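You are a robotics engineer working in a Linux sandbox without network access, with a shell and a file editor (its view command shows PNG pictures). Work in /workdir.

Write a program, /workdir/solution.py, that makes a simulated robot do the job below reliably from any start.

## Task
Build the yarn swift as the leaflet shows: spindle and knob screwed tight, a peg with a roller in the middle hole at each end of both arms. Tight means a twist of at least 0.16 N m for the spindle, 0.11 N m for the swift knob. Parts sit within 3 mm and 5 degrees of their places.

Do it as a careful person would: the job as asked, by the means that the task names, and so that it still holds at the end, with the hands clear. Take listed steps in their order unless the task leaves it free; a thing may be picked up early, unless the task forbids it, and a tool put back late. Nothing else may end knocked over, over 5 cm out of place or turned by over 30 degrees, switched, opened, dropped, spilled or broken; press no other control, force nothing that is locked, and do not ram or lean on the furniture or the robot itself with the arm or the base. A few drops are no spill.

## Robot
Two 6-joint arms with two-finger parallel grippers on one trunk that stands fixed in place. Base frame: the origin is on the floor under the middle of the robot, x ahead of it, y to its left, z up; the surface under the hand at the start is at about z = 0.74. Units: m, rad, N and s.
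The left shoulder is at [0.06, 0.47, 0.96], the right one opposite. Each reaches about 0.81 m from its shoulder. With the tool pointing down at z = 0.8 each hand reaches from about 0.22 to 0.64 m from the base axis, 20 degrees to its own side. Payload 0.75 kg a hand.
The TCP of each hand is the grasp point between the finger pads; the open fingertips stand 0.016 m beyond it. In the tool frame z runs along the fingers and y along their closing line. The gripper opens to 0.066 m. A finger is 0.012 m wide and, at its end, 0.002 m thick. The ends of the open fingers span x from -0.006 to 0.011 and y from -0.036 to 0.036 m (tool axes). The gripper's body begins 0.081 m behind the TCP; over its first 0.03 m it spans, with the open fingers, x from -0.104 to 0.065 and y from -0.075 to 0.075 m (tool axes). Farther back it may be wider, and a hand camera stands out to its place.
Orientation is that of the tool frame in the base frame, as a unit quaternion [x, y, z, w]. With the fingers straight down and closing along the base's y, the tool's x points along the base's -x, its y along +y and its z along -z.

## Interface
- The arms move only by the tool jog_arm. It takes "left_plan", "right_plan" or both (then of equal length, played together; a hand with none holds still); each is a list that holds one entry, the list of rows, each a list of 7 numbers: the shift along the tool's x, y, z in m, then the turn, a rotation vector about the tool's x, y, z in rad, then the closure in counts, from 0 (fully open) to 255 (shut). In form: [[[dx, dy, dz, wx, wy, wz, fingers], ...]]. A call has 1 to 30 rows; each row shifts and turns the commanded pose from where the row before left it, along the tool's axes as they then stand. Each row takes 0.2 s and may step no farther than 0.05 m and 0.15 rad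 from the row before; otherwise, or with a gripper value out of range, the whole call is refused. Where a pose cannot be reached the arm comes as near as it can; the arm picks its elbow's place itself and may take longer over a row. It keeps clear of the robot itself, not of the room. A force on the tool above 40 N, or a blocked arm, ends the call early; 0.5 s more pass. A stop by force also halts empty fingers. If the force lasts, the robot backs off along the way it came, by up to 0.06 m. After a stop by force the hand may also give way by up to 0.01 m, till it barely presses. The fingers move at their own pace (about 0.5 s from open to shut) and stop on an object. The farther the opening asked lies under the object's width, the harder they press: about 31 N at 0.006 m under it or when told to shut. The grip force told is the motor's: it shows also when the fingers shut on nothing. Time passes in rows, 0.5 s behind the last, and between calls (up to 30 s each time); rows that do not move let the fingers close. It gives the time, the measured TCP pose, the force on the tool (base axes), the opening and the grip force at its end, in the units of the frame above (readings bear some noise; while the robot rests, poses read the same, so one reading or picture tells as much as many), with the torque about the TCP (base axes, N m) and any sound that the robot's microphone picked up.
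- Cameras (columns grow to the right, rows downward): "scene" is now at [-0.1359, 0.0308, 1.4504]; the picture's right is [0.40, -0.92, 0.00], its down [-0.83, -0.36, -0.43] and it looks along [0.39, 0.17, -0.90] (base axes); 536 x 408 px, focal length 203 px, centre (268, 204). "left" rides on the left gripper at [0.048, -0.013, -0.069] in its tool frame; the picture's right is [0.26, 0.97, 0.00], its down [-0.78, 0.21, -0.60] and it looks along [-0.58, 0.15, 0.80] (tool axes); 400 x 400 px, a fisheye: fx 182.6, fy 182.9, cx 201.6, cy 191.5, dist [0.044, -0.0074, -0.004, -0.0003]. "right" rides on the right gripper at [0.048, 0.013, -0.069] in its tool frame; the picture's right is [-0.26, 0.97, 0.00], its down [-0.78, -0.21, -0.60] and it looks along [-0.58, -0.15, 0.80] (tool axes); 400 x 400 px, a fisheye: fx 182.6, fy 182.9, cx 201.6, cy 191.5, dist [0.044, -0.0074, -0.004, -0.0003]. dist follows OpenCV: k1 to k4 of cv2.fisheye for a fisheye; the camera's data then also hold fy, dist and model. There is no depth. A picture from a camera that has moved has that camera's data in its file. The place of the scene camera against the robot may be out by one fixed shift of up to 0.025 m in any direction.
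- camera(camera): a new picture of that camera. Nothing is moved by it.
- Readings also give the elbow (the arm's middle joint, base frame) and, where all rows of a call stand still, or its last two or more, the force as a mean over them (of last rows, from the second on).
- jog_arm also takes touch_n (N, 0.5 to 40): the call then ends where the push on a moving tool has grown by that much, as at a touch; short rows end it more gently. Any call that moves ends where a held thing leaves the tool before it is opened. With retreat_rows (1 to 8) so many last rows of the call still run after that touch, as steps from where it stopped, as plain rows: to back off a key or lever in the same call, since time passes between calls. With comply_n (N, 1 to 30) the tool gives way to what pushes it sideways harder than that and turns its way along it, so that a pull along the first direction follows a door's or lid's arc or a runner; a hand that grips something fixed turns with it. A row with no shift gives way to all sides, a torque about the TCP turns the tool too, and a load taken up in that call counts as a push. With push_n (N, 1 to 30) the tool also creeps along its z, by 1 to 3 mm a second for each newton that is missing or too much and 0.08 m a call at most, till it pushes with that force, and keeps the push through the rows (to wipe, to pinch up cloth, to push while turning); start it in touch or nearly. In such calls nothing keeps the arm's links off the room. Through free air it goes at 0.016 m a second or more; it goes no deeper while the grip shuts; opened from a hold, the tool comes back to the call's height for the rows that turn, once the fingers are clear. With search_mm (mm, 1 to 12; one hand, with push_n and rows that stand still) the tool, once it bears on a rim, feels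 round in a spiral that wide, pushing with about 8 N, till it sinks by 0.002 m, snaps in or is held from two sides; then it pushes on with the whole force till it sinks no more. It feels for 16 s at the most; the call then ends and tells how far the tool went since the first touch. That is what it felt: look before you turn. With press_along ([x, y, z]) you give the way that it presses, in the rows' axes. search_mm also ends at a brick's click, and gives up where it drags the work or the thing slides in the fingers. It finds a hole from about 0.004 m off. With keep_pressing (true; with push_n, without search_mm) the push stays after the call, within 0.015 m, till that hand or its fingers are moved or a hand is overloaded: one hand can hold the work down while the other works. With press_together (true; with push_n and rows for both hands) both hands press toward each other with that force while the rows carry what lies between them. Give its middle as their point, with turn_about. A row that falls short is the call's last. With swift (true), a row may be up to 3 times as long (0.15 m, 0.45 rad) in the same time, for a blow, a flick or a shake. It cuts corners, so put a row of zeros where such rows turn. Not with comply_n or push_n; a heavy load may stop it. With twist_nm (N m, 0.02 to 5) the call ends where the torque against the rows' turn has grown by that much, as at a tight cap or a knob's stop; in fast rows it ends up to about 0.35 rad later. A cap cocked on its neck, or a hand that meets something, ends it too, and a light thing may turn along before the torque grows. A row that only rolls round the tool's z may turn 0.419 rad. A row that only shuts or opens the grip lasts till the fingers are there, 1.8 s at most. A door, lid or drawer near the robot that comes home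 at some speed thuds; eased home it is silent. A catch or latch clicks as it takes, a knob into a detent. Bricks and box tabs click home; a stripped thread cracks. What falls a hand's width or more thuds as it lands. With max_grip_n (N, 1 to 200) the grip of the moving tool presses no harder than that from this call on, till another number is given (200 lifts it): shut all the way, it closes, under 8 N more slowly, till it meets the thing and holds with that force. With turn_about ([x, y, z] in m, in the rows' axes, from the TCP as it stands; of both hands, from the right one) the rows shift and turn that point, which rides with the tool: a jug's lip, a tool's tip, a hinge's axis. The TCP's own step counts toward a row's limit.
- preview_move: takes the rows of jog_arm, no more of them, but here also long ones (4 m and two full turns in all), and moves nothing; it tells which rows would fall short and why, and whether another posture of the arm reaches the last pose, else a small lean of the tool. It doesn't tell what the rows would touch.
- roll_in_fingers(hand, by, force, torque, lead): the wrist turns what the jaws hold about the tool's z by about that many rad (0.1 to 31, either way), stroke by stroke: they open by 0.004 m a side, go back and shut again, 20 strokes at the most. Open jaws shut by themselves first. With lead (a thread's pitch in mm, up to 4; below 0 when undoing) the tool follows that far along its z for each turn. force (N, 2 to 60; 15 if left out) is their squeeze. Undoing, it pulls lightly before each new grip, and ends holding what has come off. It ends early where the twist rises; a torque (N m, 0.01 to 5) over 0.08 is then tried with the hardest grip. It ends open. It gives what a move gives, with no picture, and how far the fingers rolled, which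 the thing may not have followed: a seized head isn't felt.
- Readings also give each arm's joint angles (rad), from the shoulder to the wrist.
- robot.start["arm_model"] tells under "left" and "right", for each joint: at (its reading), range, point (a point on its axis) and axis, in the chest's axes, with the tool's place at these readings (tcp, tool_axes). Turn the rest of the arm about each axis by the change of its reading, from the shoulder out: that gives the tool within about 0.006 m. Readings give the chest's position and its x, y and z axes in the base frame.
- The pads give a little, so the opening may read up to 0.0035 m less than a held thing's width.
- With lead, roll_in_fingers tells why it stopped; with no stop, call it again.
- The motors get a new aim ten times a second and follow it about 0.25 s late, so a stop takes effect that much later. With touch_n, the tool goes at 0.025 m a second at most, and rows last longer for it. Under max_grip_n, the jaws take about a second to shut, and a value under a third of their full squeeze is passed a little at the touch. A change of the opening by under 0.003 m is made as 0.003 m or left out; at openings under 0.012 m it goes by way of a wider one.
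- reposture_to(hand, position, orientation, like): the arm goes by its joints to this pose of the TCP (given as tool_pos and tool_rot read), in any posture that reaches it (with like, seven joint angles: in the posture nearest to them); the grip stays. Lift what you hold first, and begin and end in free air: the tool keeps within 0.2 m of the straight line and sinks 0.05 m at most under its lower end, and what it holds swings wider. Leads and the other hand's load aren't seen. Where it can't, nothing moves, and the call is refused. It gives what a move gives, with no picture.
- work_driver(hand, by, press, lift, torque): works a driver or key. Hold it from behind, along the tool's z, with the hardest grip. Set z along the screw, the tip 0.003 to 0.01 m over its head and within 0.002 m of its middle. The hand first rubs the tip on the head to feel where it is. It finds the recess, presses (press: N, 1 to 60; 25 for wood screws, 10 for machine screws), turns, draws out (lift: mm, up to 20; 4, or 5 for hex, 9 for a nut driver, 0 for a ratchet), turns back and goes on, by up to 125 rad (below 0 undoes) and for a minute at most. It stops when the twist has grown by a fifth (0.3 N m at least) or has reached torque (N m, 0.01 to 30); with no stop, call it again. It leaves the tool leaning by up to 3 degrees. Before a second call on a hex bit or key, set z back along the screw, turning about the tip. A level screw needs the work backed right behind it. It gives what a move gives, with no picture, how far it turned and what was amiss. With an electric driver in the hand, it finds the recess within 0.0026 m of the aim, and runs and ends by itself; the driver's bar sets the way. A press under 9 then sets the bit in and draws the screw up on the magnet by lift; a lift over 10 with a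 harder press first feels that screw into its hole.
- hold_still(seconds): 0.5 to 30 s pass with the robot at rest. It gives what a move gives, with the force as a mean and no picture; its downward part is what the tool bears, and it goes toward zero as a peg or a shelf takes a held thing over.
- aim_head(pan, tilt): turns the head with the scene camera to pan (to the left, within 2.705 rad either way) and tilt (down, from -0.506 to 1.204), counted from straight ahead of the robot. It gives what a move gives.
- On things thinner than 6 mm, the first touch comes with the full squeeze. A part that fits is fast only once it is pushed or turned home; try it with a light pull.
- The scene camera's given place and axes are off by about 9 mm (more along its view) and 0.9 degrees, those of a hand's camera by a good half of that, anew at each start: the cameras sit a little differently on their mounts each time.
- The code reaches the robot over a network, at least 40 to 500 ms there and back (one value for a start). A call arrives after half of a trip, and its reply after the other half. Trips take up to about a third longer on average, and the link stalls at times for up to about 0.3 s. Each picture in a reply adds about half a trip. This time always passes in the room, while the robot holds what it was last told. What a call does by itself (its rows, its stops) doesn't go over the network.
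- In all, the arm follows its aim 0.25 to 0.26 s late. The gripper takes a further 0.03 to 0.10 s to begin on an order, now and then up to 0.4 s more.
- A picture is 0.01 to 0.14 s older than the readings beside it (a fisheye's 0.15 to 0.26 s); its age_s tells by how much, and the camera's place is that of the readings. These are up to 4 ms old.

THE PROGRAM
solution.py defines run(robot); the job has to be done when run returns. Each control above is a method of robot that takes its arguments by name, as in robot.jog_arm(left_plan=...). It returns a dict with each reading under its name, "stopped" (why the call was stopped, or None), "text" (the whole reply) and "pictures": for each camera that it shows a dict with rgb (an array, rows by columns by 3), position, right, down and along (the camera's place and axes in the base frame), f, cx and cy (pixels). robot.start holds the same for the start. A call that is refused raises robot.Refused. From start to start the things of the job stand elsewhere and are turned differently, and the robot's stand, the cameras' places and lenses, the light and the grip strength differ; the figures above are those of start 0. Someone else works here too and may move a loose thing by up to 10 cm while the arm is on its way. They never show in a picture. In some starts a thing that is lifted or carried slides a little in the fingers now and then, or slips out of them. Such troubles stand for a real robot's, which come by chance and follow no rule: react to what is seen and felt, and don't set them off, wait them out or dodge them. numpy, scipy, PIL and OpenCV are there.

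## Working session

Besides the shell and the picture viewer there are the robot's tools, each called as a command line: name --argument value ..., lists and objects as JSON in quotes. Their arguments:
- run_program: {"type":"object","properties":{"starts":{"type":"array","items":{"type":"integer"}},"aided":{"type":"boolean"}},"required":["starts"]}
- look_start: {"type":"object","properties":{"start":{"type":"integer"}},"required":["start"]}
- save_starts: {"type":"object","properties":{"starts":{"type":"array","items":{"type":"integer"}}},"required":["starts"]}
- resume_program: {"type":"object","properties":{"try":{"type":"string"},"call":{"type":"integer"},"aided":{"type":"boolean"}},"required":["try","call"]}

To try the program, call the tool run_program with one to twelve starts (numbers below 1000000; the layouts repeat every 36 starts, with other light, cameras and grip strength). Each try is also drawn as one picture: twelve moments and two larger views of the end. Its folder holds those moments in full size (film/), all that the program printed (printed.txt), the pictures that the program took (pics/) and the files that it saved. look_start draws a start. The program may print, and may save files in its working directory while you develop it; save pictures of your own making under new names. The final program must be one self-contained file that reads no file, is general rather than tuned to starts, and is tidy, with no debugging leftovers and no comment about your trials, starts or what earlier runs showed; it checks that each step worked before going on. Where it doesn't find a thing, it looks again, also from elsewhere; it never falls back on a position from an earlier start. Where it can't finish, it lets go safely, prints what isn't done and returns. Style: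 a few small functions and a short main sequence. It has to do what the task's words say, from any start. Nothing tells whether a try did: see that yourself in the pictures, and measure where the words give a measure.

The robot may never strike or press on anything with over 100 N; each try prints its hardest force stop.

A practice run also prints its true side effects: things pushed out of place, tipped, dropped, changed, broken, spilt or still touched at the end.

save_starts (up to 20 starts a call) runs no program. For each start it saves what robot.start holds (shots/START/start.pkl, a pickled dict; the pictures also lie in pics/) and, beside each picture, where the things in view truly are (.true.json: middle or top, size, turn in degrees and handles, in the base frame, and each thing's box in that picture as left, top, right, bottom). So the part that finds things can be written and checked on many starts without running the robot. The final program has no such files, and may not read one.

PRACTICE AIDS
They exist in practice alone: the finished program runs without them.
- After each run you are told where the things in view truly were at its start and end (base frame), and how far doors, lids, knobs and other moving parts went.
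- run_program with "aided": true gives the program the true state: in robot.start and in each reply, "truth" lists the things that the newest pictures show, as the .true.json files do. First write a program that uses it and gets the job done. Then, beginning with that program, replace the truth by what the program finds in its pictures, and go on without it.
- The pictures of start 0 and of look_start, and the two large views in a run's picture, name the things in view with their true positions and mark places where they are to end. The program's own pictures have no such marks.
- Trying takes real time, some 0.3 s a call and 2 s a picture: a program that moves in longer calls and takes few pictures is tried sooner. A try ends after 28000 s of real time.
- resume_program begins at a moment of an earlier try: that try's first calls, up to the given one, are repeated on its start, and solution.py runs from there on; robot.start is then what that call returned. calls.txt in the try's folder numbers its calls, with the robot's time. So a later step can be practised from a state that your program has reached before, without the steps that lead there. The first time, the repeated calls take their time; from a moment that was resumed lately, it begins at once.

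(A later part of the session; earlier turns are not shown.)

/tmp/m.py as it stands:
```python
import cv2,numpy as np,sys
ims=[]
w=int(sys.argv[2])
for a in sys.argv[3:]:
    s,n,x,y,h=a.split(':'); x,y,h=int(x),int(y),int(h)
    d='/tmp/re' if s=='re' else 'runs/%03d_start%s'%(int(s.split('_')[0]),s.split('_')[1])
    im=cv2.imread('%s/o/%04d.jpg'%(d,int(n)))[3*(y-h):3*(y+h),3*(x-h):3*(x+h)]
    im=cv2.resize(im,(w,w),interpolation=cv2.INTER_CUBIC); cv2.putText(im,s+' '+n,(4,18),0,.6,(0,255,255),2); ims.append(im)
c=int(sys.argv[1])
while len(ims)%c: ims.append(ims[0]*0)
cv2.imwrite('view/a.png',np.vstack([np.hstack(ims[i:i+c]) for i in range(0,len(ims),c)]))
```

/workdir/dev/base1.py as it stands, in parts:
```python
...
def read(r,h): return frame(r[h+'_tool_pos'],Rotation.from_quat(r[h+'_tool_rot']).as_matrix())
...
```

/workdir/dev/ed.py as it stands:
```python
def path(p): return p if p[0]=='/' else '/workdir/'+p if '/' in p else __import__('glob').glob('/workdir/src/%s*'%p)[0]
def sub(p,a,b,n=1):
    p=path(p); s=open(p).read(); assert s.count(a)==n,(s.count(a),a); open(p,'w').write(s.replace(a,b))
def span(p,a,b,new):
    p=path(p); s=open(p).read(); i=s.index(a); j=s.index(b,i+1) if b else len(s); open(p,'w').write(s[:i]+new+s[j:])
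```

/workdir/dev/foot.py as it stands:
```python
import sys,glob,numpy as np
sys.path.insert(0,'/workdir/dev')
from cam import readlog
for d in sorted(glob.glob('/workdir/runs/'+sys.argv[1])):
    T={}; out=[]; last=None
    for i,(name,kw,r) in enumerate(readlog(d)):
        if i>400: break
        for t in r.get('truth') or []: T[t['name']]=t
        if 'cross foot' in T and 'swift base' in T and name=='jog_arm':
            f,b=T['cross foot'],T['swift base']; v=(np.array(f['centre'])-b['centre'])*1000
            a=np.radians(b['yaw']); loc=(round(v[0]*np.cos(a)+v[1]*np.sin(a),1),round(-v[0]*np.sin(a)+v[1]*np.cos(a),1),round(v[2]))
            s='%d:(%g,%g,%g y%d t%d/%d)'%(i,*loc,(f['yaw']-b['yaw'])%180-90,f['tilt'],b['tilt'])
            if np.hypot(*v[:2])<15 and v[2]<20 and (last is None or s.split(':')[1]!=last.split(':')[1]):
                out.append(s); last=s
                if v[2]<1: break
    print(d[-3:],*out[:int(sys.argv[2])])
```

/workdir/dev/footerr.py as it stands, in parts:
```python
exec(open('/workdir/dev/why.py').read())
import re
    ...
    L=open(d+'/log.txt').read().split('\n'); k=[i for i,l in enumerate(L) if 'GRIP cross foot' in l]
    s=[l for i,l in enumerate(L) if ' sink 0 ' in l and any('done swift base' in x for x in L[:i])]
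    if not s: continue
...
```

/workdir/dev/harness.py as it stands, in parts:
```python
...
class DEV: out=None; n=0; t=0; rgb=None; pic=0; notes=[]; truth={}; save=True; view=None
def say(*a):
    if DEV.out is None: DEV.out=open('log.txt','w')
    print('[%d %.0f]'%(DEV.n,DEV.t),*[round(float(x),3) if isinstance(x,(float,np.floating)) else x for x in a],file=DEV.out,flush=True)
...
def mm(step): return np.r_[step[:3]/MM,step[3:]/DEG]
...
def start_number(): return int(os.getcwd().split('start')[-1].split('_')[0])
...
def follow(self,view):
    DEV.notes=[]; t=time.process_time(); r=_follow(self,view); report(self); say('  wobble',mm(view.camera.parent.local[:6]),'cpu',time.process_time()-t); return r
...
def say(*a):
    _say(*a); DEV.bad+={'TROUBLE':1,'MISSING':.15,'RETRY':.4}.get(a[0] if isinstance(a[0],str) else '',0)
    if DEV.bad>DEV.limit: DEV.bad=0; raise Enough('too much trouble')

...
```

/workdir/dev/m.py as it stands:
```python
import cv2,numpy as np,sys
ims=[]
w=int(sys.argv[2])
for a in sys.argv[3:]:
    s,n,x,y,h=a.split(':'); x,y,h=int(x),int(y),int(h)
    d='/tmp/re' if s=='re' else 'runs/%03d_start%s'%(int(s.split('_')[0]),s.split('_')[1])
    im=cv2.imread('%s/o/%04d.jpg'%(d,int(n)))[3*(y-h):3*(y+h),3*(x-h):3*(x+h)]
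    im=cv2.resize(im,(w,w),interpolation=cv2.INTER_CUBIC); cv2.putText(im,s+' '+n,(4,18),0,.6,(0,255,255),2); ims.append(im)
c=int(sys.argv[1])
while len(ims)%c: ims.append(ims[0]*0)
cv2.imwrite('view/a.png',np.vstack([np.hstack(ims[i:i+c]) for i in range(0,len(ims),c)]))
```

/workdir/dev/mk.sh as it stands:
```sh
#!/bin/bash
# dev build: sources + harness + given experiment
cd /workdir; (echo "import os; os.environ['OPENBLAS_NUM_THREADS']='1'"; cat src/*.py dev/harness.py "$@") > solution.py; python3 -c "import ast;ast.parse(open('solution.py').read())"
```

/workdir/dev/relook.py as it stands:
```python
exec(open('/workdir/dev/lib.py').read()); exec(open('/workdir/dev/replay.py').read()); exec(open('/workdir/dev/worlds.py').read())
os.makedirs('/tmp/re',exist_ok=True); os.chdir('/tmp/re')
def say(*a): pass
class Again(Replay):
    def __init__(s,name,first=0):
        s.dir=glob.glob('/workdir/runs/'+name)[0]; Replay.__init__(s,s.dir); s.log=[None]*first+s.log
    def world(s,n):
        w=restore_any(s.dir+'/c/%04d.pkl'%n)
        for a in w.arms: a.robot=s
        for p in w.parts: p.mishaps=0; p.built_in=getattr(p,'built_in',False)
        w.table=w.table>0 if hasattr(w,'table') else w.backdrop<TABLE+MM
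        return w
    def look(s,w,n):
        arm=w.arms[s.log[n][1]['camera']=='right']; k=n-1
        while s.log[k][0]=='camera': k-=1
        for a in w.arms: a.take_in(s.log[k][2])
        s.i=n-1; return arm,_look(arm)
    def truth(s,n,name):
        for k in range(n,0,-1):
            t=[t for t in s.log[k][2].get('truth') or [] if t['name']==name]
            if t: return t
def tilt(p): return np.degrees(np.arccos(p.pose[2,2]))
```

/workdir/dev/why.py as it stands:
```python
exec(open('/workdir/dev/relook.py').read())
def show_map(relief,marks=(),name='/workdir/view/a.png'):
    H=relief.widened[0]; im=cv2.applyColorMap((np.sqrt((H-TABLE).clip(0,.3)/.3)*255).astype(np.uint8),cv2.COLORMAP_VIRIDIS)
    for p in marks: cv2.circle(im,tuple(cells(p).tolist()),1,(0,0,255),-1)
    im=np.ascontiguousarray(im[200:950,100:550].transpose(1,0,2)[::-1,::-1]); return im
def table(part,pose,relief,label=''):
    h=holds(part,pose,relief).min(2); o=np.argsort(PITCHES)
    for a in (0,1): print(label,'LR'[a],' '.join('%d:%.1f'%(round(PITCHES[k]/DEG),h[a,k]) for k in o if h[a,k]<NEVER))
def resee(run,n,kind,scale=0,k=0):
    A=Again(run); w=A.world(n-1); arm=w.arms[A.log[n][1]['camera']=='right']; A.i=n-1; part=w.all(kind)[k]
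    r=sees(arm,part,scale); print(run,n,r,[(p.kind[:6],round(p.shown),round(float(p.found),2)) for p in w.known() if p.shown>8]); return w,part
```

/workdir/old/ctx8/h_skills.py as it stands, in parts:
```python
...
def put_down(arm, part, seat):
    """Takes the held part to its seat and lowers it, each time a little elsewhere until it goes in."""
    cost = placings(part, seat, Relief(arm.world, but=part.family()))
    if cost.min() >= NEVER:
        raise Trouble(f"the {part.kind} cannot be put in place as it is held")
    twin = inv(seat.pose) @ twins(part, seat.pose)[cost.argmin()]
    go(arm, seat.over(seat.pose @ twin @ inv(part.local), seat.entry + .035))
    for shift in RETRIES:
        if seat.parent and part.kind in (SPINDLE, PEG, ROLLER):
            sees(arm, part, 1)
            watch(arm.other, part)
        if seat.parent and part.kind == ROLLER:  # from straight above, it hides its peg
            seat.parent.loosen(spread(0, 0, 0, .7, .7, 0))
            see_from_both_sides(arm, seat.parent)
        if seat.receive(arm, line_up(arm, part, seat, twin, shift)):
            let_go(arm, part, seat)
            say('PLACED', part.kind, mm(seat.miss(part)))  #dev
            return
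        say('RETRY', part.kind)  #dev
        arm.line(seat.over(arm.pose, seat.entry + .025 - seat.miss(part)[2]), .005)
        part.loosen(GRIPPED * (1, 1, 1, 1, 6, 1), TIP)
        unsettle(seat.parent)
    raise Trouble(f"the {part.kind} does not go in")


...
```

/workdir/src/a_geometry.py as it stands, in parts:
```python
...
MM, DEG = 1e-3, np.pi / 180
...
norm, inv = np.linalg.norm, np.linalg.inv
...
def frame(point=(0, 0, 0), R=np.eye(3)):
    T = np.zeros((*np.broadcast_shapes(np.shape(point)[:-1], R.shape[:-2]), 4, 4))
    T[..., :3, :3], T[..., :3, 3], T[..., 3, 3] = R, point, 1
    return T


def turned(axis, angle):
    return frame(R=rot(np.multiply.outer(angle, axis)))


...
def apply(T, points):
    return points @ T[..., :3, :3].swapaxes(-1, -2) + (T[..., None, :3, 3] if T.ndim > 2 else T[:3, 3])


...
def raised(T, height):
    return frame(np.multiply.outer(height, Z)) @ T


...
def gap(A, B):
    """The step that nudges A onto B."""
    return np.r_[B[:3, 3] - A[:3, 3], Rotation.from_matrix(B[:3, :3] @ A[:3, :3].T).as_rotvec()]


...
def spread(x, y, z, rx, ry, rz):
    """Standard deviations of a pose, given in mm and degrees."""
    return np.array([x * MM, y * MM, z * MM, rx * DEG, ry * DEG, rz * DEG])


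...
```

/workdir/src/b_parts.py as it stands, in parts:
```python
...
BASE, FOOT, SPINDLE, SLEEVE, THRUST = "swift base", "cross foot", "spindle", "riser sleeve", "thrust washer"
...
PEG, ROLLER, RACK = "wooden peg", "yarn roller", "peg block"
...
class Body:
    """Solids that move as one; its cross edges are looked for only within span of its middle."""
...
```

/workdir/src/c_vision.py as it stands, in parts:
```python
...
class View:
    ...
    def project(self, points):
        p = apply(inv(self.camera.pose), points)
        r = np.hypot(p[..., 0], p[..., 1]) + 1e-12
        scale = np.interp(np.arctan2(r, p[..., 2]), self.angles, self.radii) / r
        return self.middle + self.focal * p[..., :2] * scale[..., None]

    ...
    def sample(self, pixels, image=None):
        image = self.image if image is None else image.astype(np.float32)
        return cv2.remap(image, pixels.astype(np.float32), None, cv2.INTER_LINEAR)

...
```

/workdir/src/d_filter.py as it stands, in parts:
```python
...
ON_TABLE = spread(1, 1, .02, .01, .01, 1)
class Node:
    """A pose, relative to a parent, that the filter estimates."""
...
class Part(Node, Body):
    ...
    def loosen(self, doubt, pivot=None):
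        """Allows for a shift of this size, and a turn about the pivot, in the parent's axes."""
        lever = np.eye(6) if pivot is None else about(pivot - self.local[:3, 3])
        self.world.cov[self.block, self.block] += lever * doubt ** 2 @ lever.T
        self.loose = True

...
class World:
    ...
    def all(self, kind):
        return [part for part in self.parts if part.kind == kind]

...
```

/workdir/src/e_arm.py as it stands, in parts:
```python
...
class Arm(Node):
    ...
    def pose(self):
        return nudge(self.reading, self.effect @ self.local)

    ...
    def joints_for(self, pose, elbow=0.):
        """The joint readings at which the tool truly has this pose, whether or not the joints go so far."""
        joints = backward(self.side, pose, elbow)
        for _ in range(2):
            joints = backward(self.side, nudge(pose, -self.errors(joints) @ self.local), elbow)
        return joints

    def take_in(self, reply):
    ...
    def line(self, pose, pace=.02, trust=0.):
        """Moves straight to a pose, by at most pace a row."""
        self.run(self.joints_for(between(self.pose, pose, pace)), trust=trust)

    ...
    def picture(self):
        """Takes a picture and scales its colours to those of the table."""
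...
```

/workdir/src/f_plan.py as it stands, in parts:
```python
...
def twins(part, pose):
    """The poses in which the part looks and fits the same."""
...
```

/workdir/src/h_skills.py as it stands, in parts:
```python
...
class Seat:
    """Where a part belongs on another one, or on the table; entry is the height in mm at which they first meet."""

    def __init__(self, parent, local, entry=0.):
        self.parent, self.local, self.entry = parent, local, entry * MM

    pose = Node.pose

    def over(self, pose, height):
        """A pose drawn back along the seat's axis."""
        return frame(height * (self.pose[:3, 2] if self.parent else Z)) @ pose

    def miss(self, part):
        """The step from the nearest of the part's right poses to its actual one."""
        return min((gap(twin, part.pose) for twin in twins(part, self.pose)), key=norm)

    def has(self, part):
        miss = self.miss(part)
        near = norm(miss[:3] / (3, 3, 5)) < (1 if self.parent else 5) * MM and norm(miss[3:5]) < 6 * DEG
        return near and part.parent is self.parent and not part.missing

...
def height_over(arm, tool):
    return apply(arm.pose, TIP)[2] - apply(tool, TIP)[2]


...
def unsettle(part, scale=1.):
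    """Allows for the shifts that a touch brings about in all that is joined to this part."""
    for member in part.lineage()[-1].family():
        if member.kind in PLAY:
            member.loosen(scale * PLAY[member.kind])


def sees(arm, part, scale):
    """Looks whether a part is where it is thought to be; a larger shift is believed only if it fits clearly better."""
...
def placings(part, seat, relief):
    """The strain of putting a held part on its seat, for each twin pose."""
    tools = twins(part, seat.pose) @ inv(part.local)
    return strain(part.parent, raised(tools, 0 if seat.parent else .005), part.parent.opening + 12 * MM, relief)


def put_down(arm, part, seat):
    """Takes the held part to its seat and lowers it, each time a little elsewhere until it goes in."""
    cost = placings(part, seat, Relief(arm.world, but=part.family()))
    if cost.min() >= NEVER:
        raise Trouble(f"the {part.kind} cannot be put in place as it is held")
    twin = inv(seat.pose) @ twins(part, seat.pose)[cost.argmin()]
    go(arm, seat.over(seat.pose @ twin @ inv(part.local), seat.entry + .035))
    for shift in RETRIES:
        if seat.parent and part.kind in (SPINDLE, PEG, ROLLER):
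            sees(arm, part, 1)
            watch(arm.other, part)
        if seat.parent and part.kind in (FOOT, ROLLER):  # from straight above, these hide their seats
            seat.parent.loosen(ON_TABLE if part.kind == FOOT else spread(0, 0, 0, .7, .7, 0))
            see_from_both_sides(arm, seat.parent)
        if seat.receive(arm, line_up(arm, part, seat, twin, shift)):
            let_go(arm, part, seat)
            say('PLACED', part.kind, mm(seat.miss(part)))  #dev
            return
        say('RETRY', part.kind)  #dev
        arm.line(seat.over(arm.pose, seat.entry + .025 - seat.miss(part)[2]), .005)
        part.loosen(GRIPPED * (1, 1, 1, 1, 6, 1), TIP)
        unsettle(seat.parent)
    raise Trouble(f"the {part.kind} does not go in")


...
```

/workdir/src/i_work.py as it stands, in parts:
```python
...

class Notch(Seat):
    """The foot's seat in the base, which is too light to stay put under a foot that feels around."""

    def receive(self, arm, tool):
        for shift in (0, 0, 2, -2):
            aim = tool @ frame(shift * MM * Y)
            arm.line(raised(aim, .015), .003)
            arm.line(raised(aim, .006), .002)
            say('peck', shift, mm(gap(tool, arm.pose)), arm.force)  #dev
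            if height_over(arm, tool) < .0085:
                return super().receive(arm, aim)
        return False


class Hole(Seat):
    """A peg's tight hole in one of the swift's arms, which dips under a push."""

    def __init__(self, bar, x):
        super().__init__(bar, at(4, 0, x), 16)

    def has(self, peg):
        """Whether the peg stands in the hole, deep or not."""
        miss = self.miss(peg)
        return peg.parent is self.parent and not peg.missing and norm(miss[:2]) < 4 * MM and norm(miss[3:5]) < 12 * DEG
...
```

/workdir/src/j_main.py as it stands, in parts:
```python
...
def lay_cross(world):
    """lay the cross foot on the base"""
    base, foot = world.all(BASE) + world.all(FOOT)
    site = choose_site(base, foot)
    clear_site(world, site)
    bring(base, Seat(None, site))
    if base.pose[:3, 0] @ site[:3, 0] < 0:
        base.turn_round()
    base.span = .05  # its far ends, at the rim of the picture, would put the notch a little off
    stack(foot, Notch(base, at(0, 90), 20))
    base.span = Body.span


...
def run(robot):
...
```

```bash
cd /workdir; python3 dev/foot.py '039_*' 16 | cut -c1-600; grep -h "TROUBLE\|RETRY\|peck\|NOT SEEN\|SHIFTED" runs/039_start{121,137,133,143}/log.txt | sed 's/  */ /g' | cut -c1-110 | head -50
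```

```text
121 168:(3.9,0.9,15 y0 t1/0) 169:(3.1,-0.3,10 y0 t1/1) 170:(3.4,-1.3,12 y-1 t1/0) 171:(2.2,-0.5,11 y0 t0/0) 172:(4.1,-0.1,12 y0 t1/0) 173:(3.1,-0.3,11 y0 t0/0) 174:(1.2,-0.7,14 y0 t1/0) 175:(0.4,-1.9,10 y0 t0/0) 187:(2,0.4,19 y0 t0/0) 188:(2.2,-0.6,10 y0 t0/0) 189:(4.1,-0.1,14 y0 t1/0) 190:(2,0.4,10 y0 t0/0) 191:(3.9,0.8,15 y-1 t1/0) 192:(5.1,-0,10 y-1 t1/1) 193:(4.3,-1.2,10 y-1 t5/5) 194:(4.3,-1.2,10 y-1 t5/2)
133 193:(3.1,-0.6,15 y1 t1/0) 194:(4.1,-0.5,10 y1 t0/0) 195:(4.1,-0.6,13 y0 t1/0) 196:(2.1,-0.8,10 y0 t0/0) 197:(4,0.4,12 y-1 t1/0) 198:(2,0.2,11 y0 t0/0) 199:(3,0.3,13 y0 t1/0) 200:(2,0.2,10 y0 t0/0) 230:(1,0.1,16 y0 t0/0) 231:(1.9,1.2,10 y0 t0/0) 232:(2.1,-0.8,12 y-1 t1/0) 233:(0.1,-1,9 y0 t0/0) 234:(3.1,-0.7,14 y0 t1/0) 235:(3,0.3,10 y0 t0/0) 236:(-2,-0.2,15 y0 t1/0) 237:(-3,-0.3,10 y-1 t0/0)
137 169:(2.2,-0.3,13 y0 t2/0) 170:(1.9,0.7,10 y0 t1/1) 171:(3.2,0,12 y-1 t1/0) 172:(3.2,0,10 y-1 t1/1) 173:(3.2,0.1,14 y0 t1/0) 174:(3.2,0.1,10 y0 t1/0) 175:(2.2,-0.3,12 y0 t2/0) 176:(2.2,-0.3,10 y1 t1/0) 229:(0.9,0.3,15 y0 t1/0) 230:(3.2,0,10 y0 t1/0) 231:(2.9,0.9,12 y-1 t1/0) 232:(2.2,-0.3,10 y0 t1/0) 233:(3.2,0,12 y0 t1/0) 234:(2.2,-0.3,10 y1 t1/0) 235:(3.2,0,13 y0 t1/0) 236:(0,0,7 y0 t1/0)
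138
142 135:(-1.9,-0.7,14 y-1 t0/0) 136:(-2.2,0.3,10 y-1 t1/1) 137:(-1.3,0.6,10 y0 t2/0) 138:(-0.4,0.9,10 y1 t1/0) 139:(-0.9,-0.3,11 y0 t2/0) 140:(-0.4,0.9,9 y0 t1/0) 141:(0.4,-0.9,11 y1 t2/0) 142:(1.9,0.7,10 y-1 t1/1) 154:(-3.2,-0.1,14 y0 t0/0) 155:(-3.2,-0.1,10 y0 t1/1) 156:(-3.2,-0.1,12 y0 t2/0) 157:(-1.3,0.6,10 y0 t1/1) 158:(-2.2,0.3,14 y0 t2/0) 159:(-0.9,-0.3,10 y0 t1/0) 160:(-0,0,13 y0 t2/0) 161:(0.6,1.3,10 y-1 t2/2)
143 170:(0,0,18 y0 t1/0) 171:(0,0,9 y0 t1/0) 172:(0,0,0 y0 t0/0)
[84 182] NOT SEEN swift base 523.403 [0.0, 0.0, 0.23]
[94 197] TROUBLE the swift is not where it was
[109 220] TROUBLE the swift is not where it was
[126 247] TROUBLE the swift is not where it was
[169 320] peck 0 [-0.1 1.2 9.1 0.4 0.3 -0.2] [-5.7 7. 6.9]
[171 323] peck 0 [0.4 0.3 9.9 0.1 0.1 0.2] [-1.1 0.2 0.3]
[173 326] peck 2 [ 1.4 0.8 10.6 0. -0. -0.2] [-0.8 0.9 0.6]
[175 329] peck -2 [ 0.3 -3.2 9.4 -0.1 -0.4 -0.1] [ 2. -0.4 4.9]
[175 329] RETRY cross foot
[178 333] NOT SEEN swift base 496.503 [0.0, 0.0, 0.0]
[182 337] SHIFTED cross foot 211.91 [0.0, 0.37, 0.33]
[188 348] peck 0 [ 0.1 0.9 8.5 0.2 0.2 -0. ] [0.4 0.7 3.5]
[190 352] peck 0 [-0.8 0.4 8.5 0.2 0.1 -0. ] [0.6 1.7 1.7]
[192 355] peck 2 [-2.3 4.5 8.2 0.7 0.7 -0. ] [-6.1 4.9 6.6]
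[196 373] RETRY cross foot
[205 385] TROUBLE the swift is not where it was
[226 420] peck 0 [-0.3 1.8 9.1 0.3 0.3 0.1] [-6. 4.7 6.2]
[228 423] peck 0 [-0.3 -0.6 8.9 0.2 -0.1 -0.3] [-0.6 1.2 1.8]
[230 426] peck 2 [-0.1 2.1 9.1 -0.1 0.1 0.1] [-1.3 0.8 5.1]
[232 429] peck -2 [ 0.9 -2.1 9.3 0. -0.2 -0. ] [0.2 0.6 4.1]
[232 429] RETRY cross foot
[251 459] peck 0 [ 7.6 -0.6 16.9 -0.8 -1.3 0.1] [ 1.9 2.1 10.2]
[253 463] peck 0 [ 0.6 -1.4 7. -0.3 -0.4 0. ] [ 2.7 -0.8 4.9]
[108 190] NOT SEEN swift base 495.291 [0.0, 0.0, 0.0]
[130 219] NOT SEEN swift base 258.049 [0.0, 0.26, 0.0]
[136 225] TROUBLE the swift is not where it was
[147 238] TROUBLE the swift is not where it was
[170 269] peck 0 [-0.7 1.5 9.8 0.2 0.5 0.1] [-2.6 2. 7.5]
[172 271] peck 0 [-0.4 1.6 9.8 0.4 0.3 -0. ] [-2.2 3.6 5.5]
[174 273] peck 2 [ 0.3 1.6 9.8 0. 0.2 -0.4] [-2. 0.1 8.1]
[176 276] peck -2 [0.9 1.6 9.7 0.3 0.1 0.6] [-2.3 4. 6. ]
[176 276] RETRY cross foot
[183 283] TROUBLE the swift is not where it was
[216 336] NOT SEEN swift base 272.694 [0.0, 0.0, 0.0]
[230 354] peck 0 [-1. 1.4 9.5 0.4 0.2 0.1] [-5.1 3.9 8.3]
[232 356] peck 0 [ 0. 0.5 9.5 0.1 -0.1 0.1] [-5.5 4.3 4. ]
[234 358] peck 2 [ 2.1 0. 10.1 -0.5 -0.4 -0.1] [-1.3 0.6 2. ]
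[236 360] peck -2 [ 0.1 -2.2 6.7 0.1 -0.3 0.1] [-0.4 1.9 1. ]
[80 178] NOT SEEN swift base 292.999 [0.0, 0.26, 0.0]
[80 178] TROUBLE the swift base is not where it was thought to be
[121 244] NOT SEEN swift base 338.483 [0.0, 0.0, 0.0]
[127 252] TROUBLE the swift is not where it was
[136 264] TROUBLE the swift is not where it was
[141 272] NOT SEEN swift base 382.808 [0.0, 0.0, 0.0]
[145 276] TROUBLE the swift is not where it was
[194 368] peck 0 [0.2 2.5 9.4 0.4 0.3 0.1] [-1.2 3.2 8.1]
[196 371] peck 0 [ 0.2 1.3 9.4 0. 0. -0. ] [-2.5 2.1 7.3]
[198 373] peck 2 [ 0.8 0.6 10.6 -0.2 -0.3 -0.3] [-0.8 -0.6 1. ]
[200 376] peck -2 [-0. 1.2 9.2 0.2 0.3 0.4] [-5.7 5.1 7.1]
[200 376] RETRY cross foot
```

```bash
cd /workdir && H=30 dev/l 39 121 86 95 approach | cut -c1-150; ls runs/039_start121/o | tr '\n' ' ' | cut -c200-900
```

```text
[86 185] SEEN base:320/0.76 foot:230/0.69 sleeve:46/0.94 block:32/0.71
[88 187] SEEN base:243/0.92 foot:217/0.51 sleeve:18/0.97
[88 187] SEEN base:242/0.92 foot:218/0.50 sleeve:16/1.00
[88 187] SEEN base:243/0.92 foot:219/0.50 sleeve:17/0.97
[88 187] LINE UP [-5. 0.1 50.3] [0.4 -0.3 -0.5]
[90 190] SEEN base:253/0.25 foot:218/0.54 sleeve:51/0.91
[90 190] SEEN base:251/0.26 foot:220/0.53 sleeve:51/0.94
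[90 190] SEEN base:251/0.26 foot:219/0.54 sleeve:50/0.93
[90 190] LINE UP [-2.6 1.2 29.8] [0.1 -0. -0. ]
[92 194] SEEN base:247/0.38 foot:218/0.53 sleeve:53/0.95
[92 194] SEEN base:247/0.39 foot:219/0.52 sleeve:52/0.93
[92 194] SEEN base:247/0.38 foot:217/0.51 sleeve:52/0.94
[92 194] LINE UP [2.3 0.1 25.2] [0. -0.3 0.1]
[94 197] SEEN base:249/0.22 foot:218/0.52 sleeve:55/0.98
[94 197] SEEN base:249/0.22 foot:217/0.54 sleeve:55/0.98
[94 197] SEEN base:249/0.22 foot:217/0.53 sleeve:55/0.98
[94 197] TROUBLE the swift is not where it was
060.jpg 0062.jpg 0069.jpg 0072.jpg 0075.jpg 0081.jpg 0084.jpg 0086.jpg 0088.jpg 0090.jpg 0092.jpg 0094.jpg 0099.jpg 0101.jpg 0103.jpg 0105.jpg 0107.jpg 0109.jpg 0114.jpg 0116.jpg 0118.jpg 0120.jpg 0122.jpg 0124.jpg 0126.jpg 0130.jpg 0132.jpg 0139.jpg 0142.jpg 0145.jpg 0148.jpg 0154.jpg 0157.jpg 0159.jpg 0161.jpg 0163.jpg 0165.jpg 0167.jpg 0178.jpg 0180.jpg 0182.jpg 0184.jpg 0186.jpg 0199.jpg 0201.jpg 0203.jpg 0205.jpg 0210.jpg 0212.jpg 0214.jpg 0216.jpg 0218.jpg 0220.jpg 0222.jpg 0224.jpg 0235.jpg 0237.jpg 0239.jpg 0241.jpg 0243.jpg 0245.jpg 0247.jpg 0249.jpg 0260.jpg 
```

```bash
cd /workdir && python3 dev/m.py 3 520 39_121:84:160:110:100 39_121:86:280:130:100 39_121:90:220:110:60 39_121:101:160:110:100 39_121:103:280:130:100 39_121:167:220:110:60
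```

```text
(no output)
```

View /workdir/view/a.png

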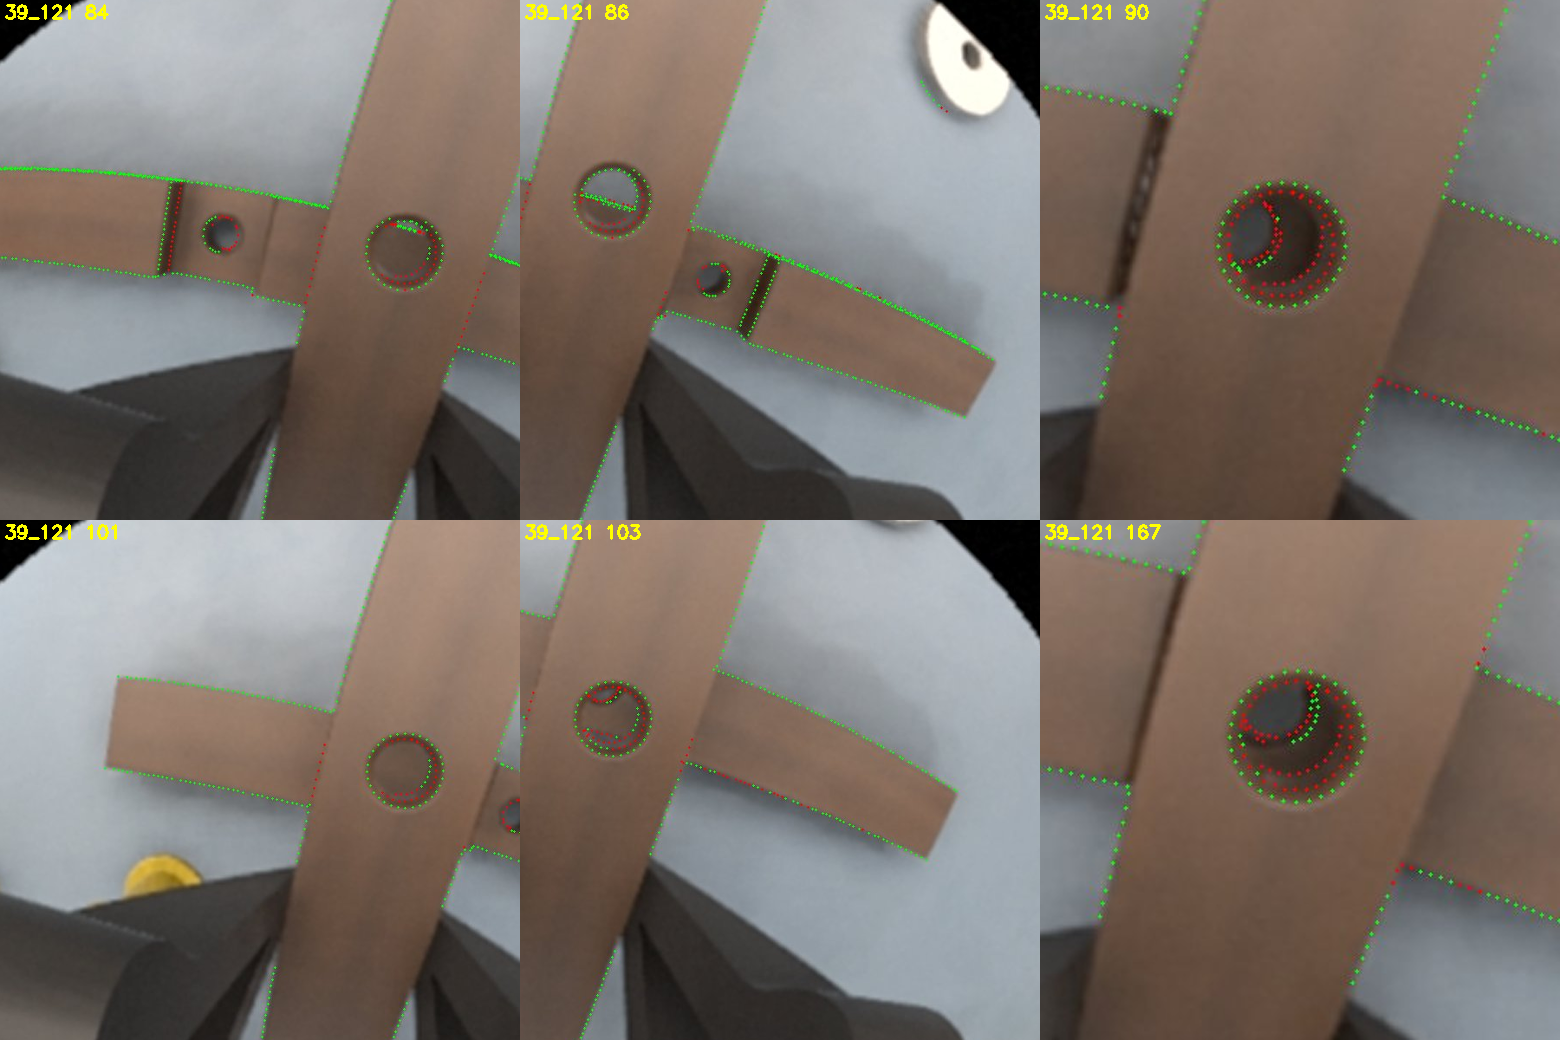

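```bash
cd /workdir && cat > /tmp/t.py <<'E'
exec(open('/workdir/dev/why.py').read())
ims=[]
def rect(run,n,kind,z):
    A=Again(run); w=A.world(n-1); arm=w.arms[A.log[n][1]['camera']=='right']; A.i=n-1; DEV.save=False
    v=arm.picture(); w.follow(v); p=w.all(kind)[0]
    g=np.mgrid[-200:200,-200:200].T*.05*MM
    im=v.sample(v.project(apply(p.pose,np.dstack([g,np.full((400,400),z*MM)]))))
    im=np.ascontiguousarray(((im/np.percentile(im,99)).clip(0,1)**.6*255).astype(np.uint8)[...,::-1])
    for d in (8,10.8,12.8):
        for a in np.arange(0,360,15)*DEG: cv2.circle(im,(int(200+d*10*np.cos(a)),int(200+d*10*np.sin(a))),1,(0,255,0),-1)
    cv2.putText(im,'%s %d z%d'%(kind,n,z),(4,18),0,.6,(0,255,255),2); ims.append(im)
rect('039_start121',84,BASE,10); rect('039_start121',86,BASE,10); rect('039_start121',60,BASE,10); rect('039_start121',60,BASE,0)
rect('039_start121',86,FOOT,20); rect('039_start121',81,FOOT,20); rect('039_start121',81,FOOT,10); rect('039_start121',75,FOOT,20)
cv2.imwrite('/workdir/view/a.png',np.vstack([np.hstack(ims[:4]),np.hstack(ims[4:])]))
E
python3 /tmp/t.py 2>&1 | tail -5
```

```text
(no output)
```

View /workdir/view/a.png

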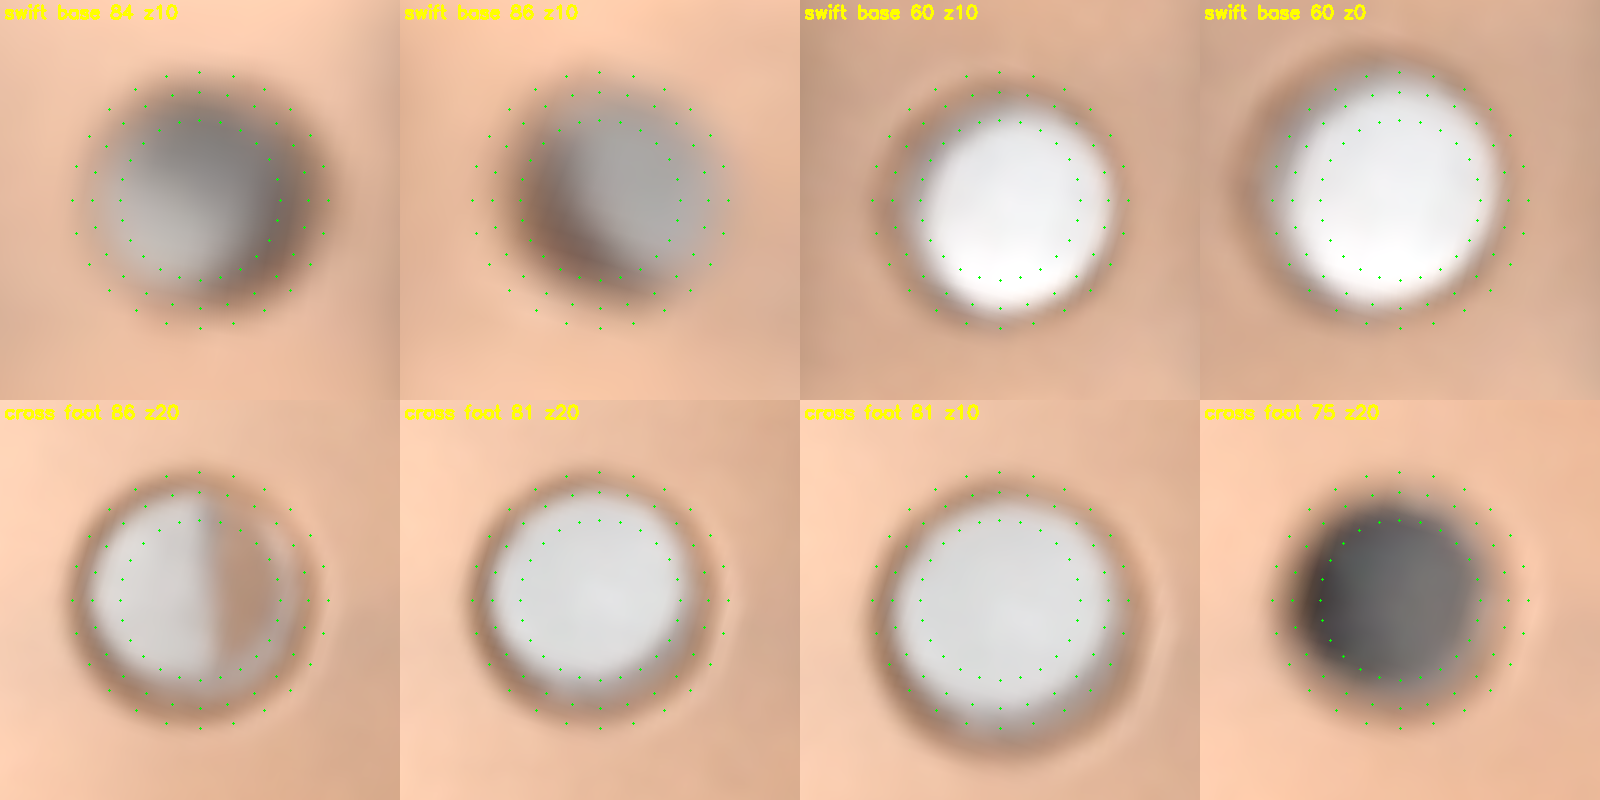

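```bash
cd /workdir && cat > /tmp/t.py <<'E'
exec(open('/workdir/dev/why.py').read())
DEV.save=False
for s in (121,133,137,142,143):
  A=Again('039_start%d'%s); L=open(A.dir+'/log.txt').read().split('\n')
  i0=[i for i,l in enumerate(L) if 'done swift base' in l][0]
  ups=[int(l[1:].split()[0]) for l in L[i0:] if 'LINE UP' in l]; n0=ups[0]; ups=[n for k,n in enumerate(ups) if n==n0+2*k]
  for span1,span2 in ((.05,.05),(.05,0),(1,0)):
    w=A.world(n0-5); foot,base=w.all(FOOT)[0],w.all(BASE)[0]; arm=foot.parent; out=[]
    for n in [n0-4,n0-2]+ups:
        arm.take_in(A.log[n-1][2]); A.i=n-1; base.span=span1 if n<n0 else span2
        if n>n0+2: unsettle(base,.25)
        r=sees(arm,base,0) if n<n0 else sees(arm,foot,1)
        tf,tb=A.truth(n,FOOT)[0],A.truth(n,BASE)[0]; R=arm.pose[:3,:3]
        out.append('%.1f(%.2f)'%(((np.subtract(tf['centre'],tb['centre'])-(foot.centre-base.centre))@R/MM)[1],base.found))
    print(s,span1,span2,*out)
E
python3 /tmp/t.py 2>&1 | tail -25
```

```text
121 0.05 0.05 0.7(0.30) 1.4(0.76) 2.0(0.92) 2.6(0.25) 1.6(0.38)
121 0.05 0 0.7(0.30) 1.4(0.76) 1.4(0.92) 1.9(0.92) 1.0(0.84)
121 1 0 -0.3(0.55) 1.0(0.85) 1.1(0.91) 1.4(0.91) 0.5(0.84)
133 0.05 0.05 -2.0(0.30) 0.9(0.74) -0.3(0.96)
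133 0.05 0 -2.0(0.30) 0.9(0.74) 0.3(0.96)
133 1 0 -0.8(0.71) 0.5(0.85) -0.1(0.95)
137 0.05 0.05 -0.3(0.35) -2.3(0.94) -0.3(0.69)
137 0.05 0 -0.3(0.35) -2.3(0.94) -0.5(0.80)
137 1 0 0.3(0.47) -1.9(0.96) -0.1(0.79)
142 0.05 0.05 -0.8(0.29) 1.2(0.72) 0.4(0.92) 0.7(0.63) 0.7(0.62) 1.2(0.61) 2.1(0.62)
142 0.05 0 -0.8(0.29) 1.2(0.72) 0.4(0.92) 0.8(0.62) 0.7(0.62) 1.2(0.61) 2.4(0.62)
142 1 0 -0.7(0.50) 0.8(0.72) -0.0(0.92) 0.3(0.63) 0.3(0.62) 0.7(0.60) 1.9(0.62)
143 0.05 0.05 -1.6(0.38) -0.4(0.75) -0.2(0.37) 0.3(0.47) 0.6(0.47)
143 0.05 0 -1.6(0.38) -0.4(0.75) -0.6(0.81) -0.6(0.86) -0.6(0.85)
143 1 0 -1.4(0.52) -0.3(0.85) -0.5(0.81) -0.4(0.86) -0.4(0.85)
```

```bash
cd /workdir && cp old/ctx8/b_parts.py old/ctx8/c_vision.py src/ && cat > /tmp/e.py <<'E'
exec(open('/workdir/dev/ed.py').read())
sub('j_','''    base.span = .05  # its far ends, at the rim of the picture, would put the notch a little off
''','')
sub('j_','''    base.span = Body.span
''','')
sub('h_','''        if seat.parent and part.kind in (FOOT, ROLLER):  # from straight above, these hide their seats
            seat.parent.loosen(ON_TABLE if part.kind == FOOT else spread(0, 0, 0, .7, .7, 0))
''','''        if seat.parent and part.kind == ROLLER:  # from straight above, it hides its peg
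            seat.parent.loosen(spread(0, 0, 0, .7, .7, 0))
''')
sub('h_','''    pose = Node.pose

''','''    pose = Node.pose

    def slant(self, arm):
        """How a part is held, against its final pose, as it enters."""
        return np.eye(4)

''')
sub('h_','''    tools = twins(part, seat.pose) @ inv(part.local)
''','''    tools = twins(part, seat.pose) @ inv(part.local)
''')
sub('h_','''    twin = inv(seat.pose) @ twins(part, seat.pose)[cost.argmin()]
''','''    twin = seat.slant(arm) @ inv(seat.pose) @ twins(part, seat.pose)[cost.argmin()]
''')
span('i_','class Notch(Seat):','class Hole(Seat):','''class Notch(Seat):
    """The foot's close seat: the foot goes in edge first, pushes the notch's wall along a little and is then levelled."""

    def slant(self, arm, shift=-5, roll=20):
        edge = np.array([0, 14 * arm.side, 10]) * MM
        return frame(edge + arm.side * shift * MM * Y) @ turned(X, -arm.side * roll * DEG) @ frame(-edge)

    def receive(self, arm, tool):
        for height in (.016, .010, .005):
            arm.line(raised(tool, height), .002)
            say('edge', mm(gap(tool, arm.pose)), arm.force)  #dev
            if height_over(arm, tool) > height + .004:
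                return False
        grasp = inv(self.pose @ self.slant(arm)) @ tool
        stages = np.r_[np.linspace((-4, 20), (3, 16), 6), np.linspace((3.5, 14), (8, 0), 8)]
        tools = np.array([self.pose @ self.slant(arm, *stage) @ grasp for stage in stages])
        arm.run(arm.joints_for(raised(tools, .005)))
        say('levelled', mm(gap(tools[-1], arm.pose)), arm.force)  #dev
        self.parent.local = frame(self.miss(arm.load)[:3] * (1, 1, 0)) @ self.parent.local
        return super().receive(arm, tools[-1])


''')
E
python3 /tmp/e.py; for s in 121 133 137 142 143; do grep "done swift base" runs/039_start$s/log.txt; done; grep -h "TROUBLE\|route\|GRIP\|PLACED\|MAKE\|NOT SEEN\|SHIFTED" runs/039_start138/log.txt | sed 's/  */ /g' | cut -c1-100 | head -24;  grep -h "TROUBLE\|route\|GRIP\|PLACED\|MAKE\|NOT SEEN\|SHIFTED" runs/039_start142/log.txt | sed 's/  */ /g' | cut -c1-100 | tail -32
```

```text
[69 156] CHECKPOINT done swift base
[106 221] CHECKPOINT done swift base
[115 198] CHECKPOINT done swift base
[107 243] CHECKPOINT done swift base
[134 320] CHECKPOINT done swift base
[83 205] route thrust washer 0.001 stop 0 left pitch 0.0
[94 226] GRIP thrust washer 42.3
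[107 245] PLACED thrust washer [-0.7 1.1 0. -0. -0. -0.2]
[110 250] route swift base 0.079 stop 0 left pitch 0.0
[120 266] GRIP swift base 27.2
[133 282] PLACED swift base [ 0.9 0.2 0. 0. -0. 0.2]
[133 282] route cross foot 0.122 stop 0 left pitch 10.0
[143 299] GRIP cross foot 27.0
[148 306] NOT SEEN swift base 277.293 [0.0, 0.0, 0.0]
[152 310] TROUBLE the swift is not where it was
[157 318] NOT SEEN swift base 269.232 [0.0, 0.26, 0.23]
[161 322] TROUBLE the swift is not where it was
[166 330] NOT SEEN swift base 274.48 [0.0, 0.0, 0.0]
[170 334] TROUBLE the swift is not where it was
[182 354] PLACED cross foot [-2. 0.1 0. 0. -0. -0.1]
[182 354] route cross foot 0.122 stop 0 left pitch 10.0
[192 367] GRIP cross foot 27.0
[197 374] NOT SEEN swift base 268.312 [0.0, 0.0, 0.23]
[203 382] TROUBLE the swift is not where it was
[214 397] TROUBLE the swift is not where it was
[223 410] TROUBLE the swift is not where it was
[235 429] PLACED cross foot [ 0.3 1.7 0. 0. -0. -0.3]
[235 429] route cross foot 0.122 stop 0 left pitch 10.0
[245 443] GRIP cross foot 27.0
[83 205] route swift base 0.286 stop 0 left pitch -10.0
[94 226] GRIP swift base 27.1
[107 243] PLACED swift base [ 0.7 -0. 0. 0. -0. 0. ]
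[107 243] route cross foot 0.478 stop 0 left pitch -10.0
[117 261] GRIP cross foot 27.1
[122 268] NOT SEEN swift base 310.399 [0.0, 0.0, 0.0]
[164 323] NOT SEEN swift base 318.632 [0.0, 0.0, 0.0]
[230 411] PLACED cross foot [ 0.1 -0.2 0.8 0.1 -0.2 -0.2]
[231 411] route spindle 1000.0 stop 0 left pitch 0.0
[231 411] route spindle 1000.0 stop 0 left pitch 0.0
[231 411] route spindle 14.007 stop 38 right pitch -115.0
[231 411] MAKE WAY peg block
[231 411] route peg block 0.844 stop 0 right pitch 20.0
[241 439] GRIP peg block 59.8
[254 460] PLACED peg block [-0.5 -1.2 0. -0. -0. -0.1]
[254 460] route spindle 14.313 stop 5 right pitch -115.0
[263 477] TROUBLE the fingers have met something beside the spindle
[264 478] route spindle 14.346 stop 5 right pitch -115.0
[266 481] NOT SEEN spindle 82.411 [0.0, 0.0, 0.0]
[266 481] TROUBLE the spindle is not where it was thought to be
[344 668] route spindle 14.518 stop 5 right pitch -115.0
[348 678] NOT SEEN spindle 82.922 [0.0, 0.0, 0.0]
[348 678] TROUBLE the spindle is not where it was thought to be
```

```bash
cd /workdir && cat > /tmp/x.py <<'E'
LAST=3 if start_number()%36 in(30,) else 2
E
bash dev/mk.sh /tmp/x.py; H=14 dev/l 39 142 255 266 approach | cut -c1-150; python3 dev/m.py 3 520 39_142:258:200:165:160 39_142:261:200:165:160 39_142:266:200:165:160
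```

```text
[257 468] SEEN spindle:82/0.99
[260 473] SEEN spindle:94/0.82
[261 475] at grasp [-1.5 -0. 9.3]
[262 476] at grasp [-0.4 0. 5.5]
[263 477] at grasp [1.8 0.9 5.4]
[263 477] TROUBLE the fingers have met something beside the spindle
[264 478] route spindle 14.346 stop 5 right pitch -115.0
[266 481] SEEN spindle:82/0.00
[266 481] SEEN spindle:90/0.11
[266 481] SEEN spindle:82/0.20
[266 481] NOT SEEN spindle 82.411 [0.0, 0.0, 0.0]
[266 481] TROUBLE the spindle is not where it was thought to be[ WARN:0@0.012] global loadsave.cpp:275 findDecoder imread_('runs/039_start142/o/0258.jpg'): can't open/read file: check file path/integrity
Traceback (most recent call last):
  File "/workdir/dev/m.py", line 7, in <module>
    im=cv2.imread('%s/o/%04d.jpg'%(d,int(n)))[3*(y-h):3*(y+h),3*(x-h):3*(x+h)]
       ~~~~~~~~~~~~~~~~~~~~~~~~~~~~~~~~~~~~~~^^^^^^^^^^^^^^^^^^^^^^^^^^^^^^^^^
TypeError: 'NoneType' object is not subscriptable
```

View /workdir/view/a.png

```text
The path /workdir/view/a.png does not exist. Please provide a valid path.
```

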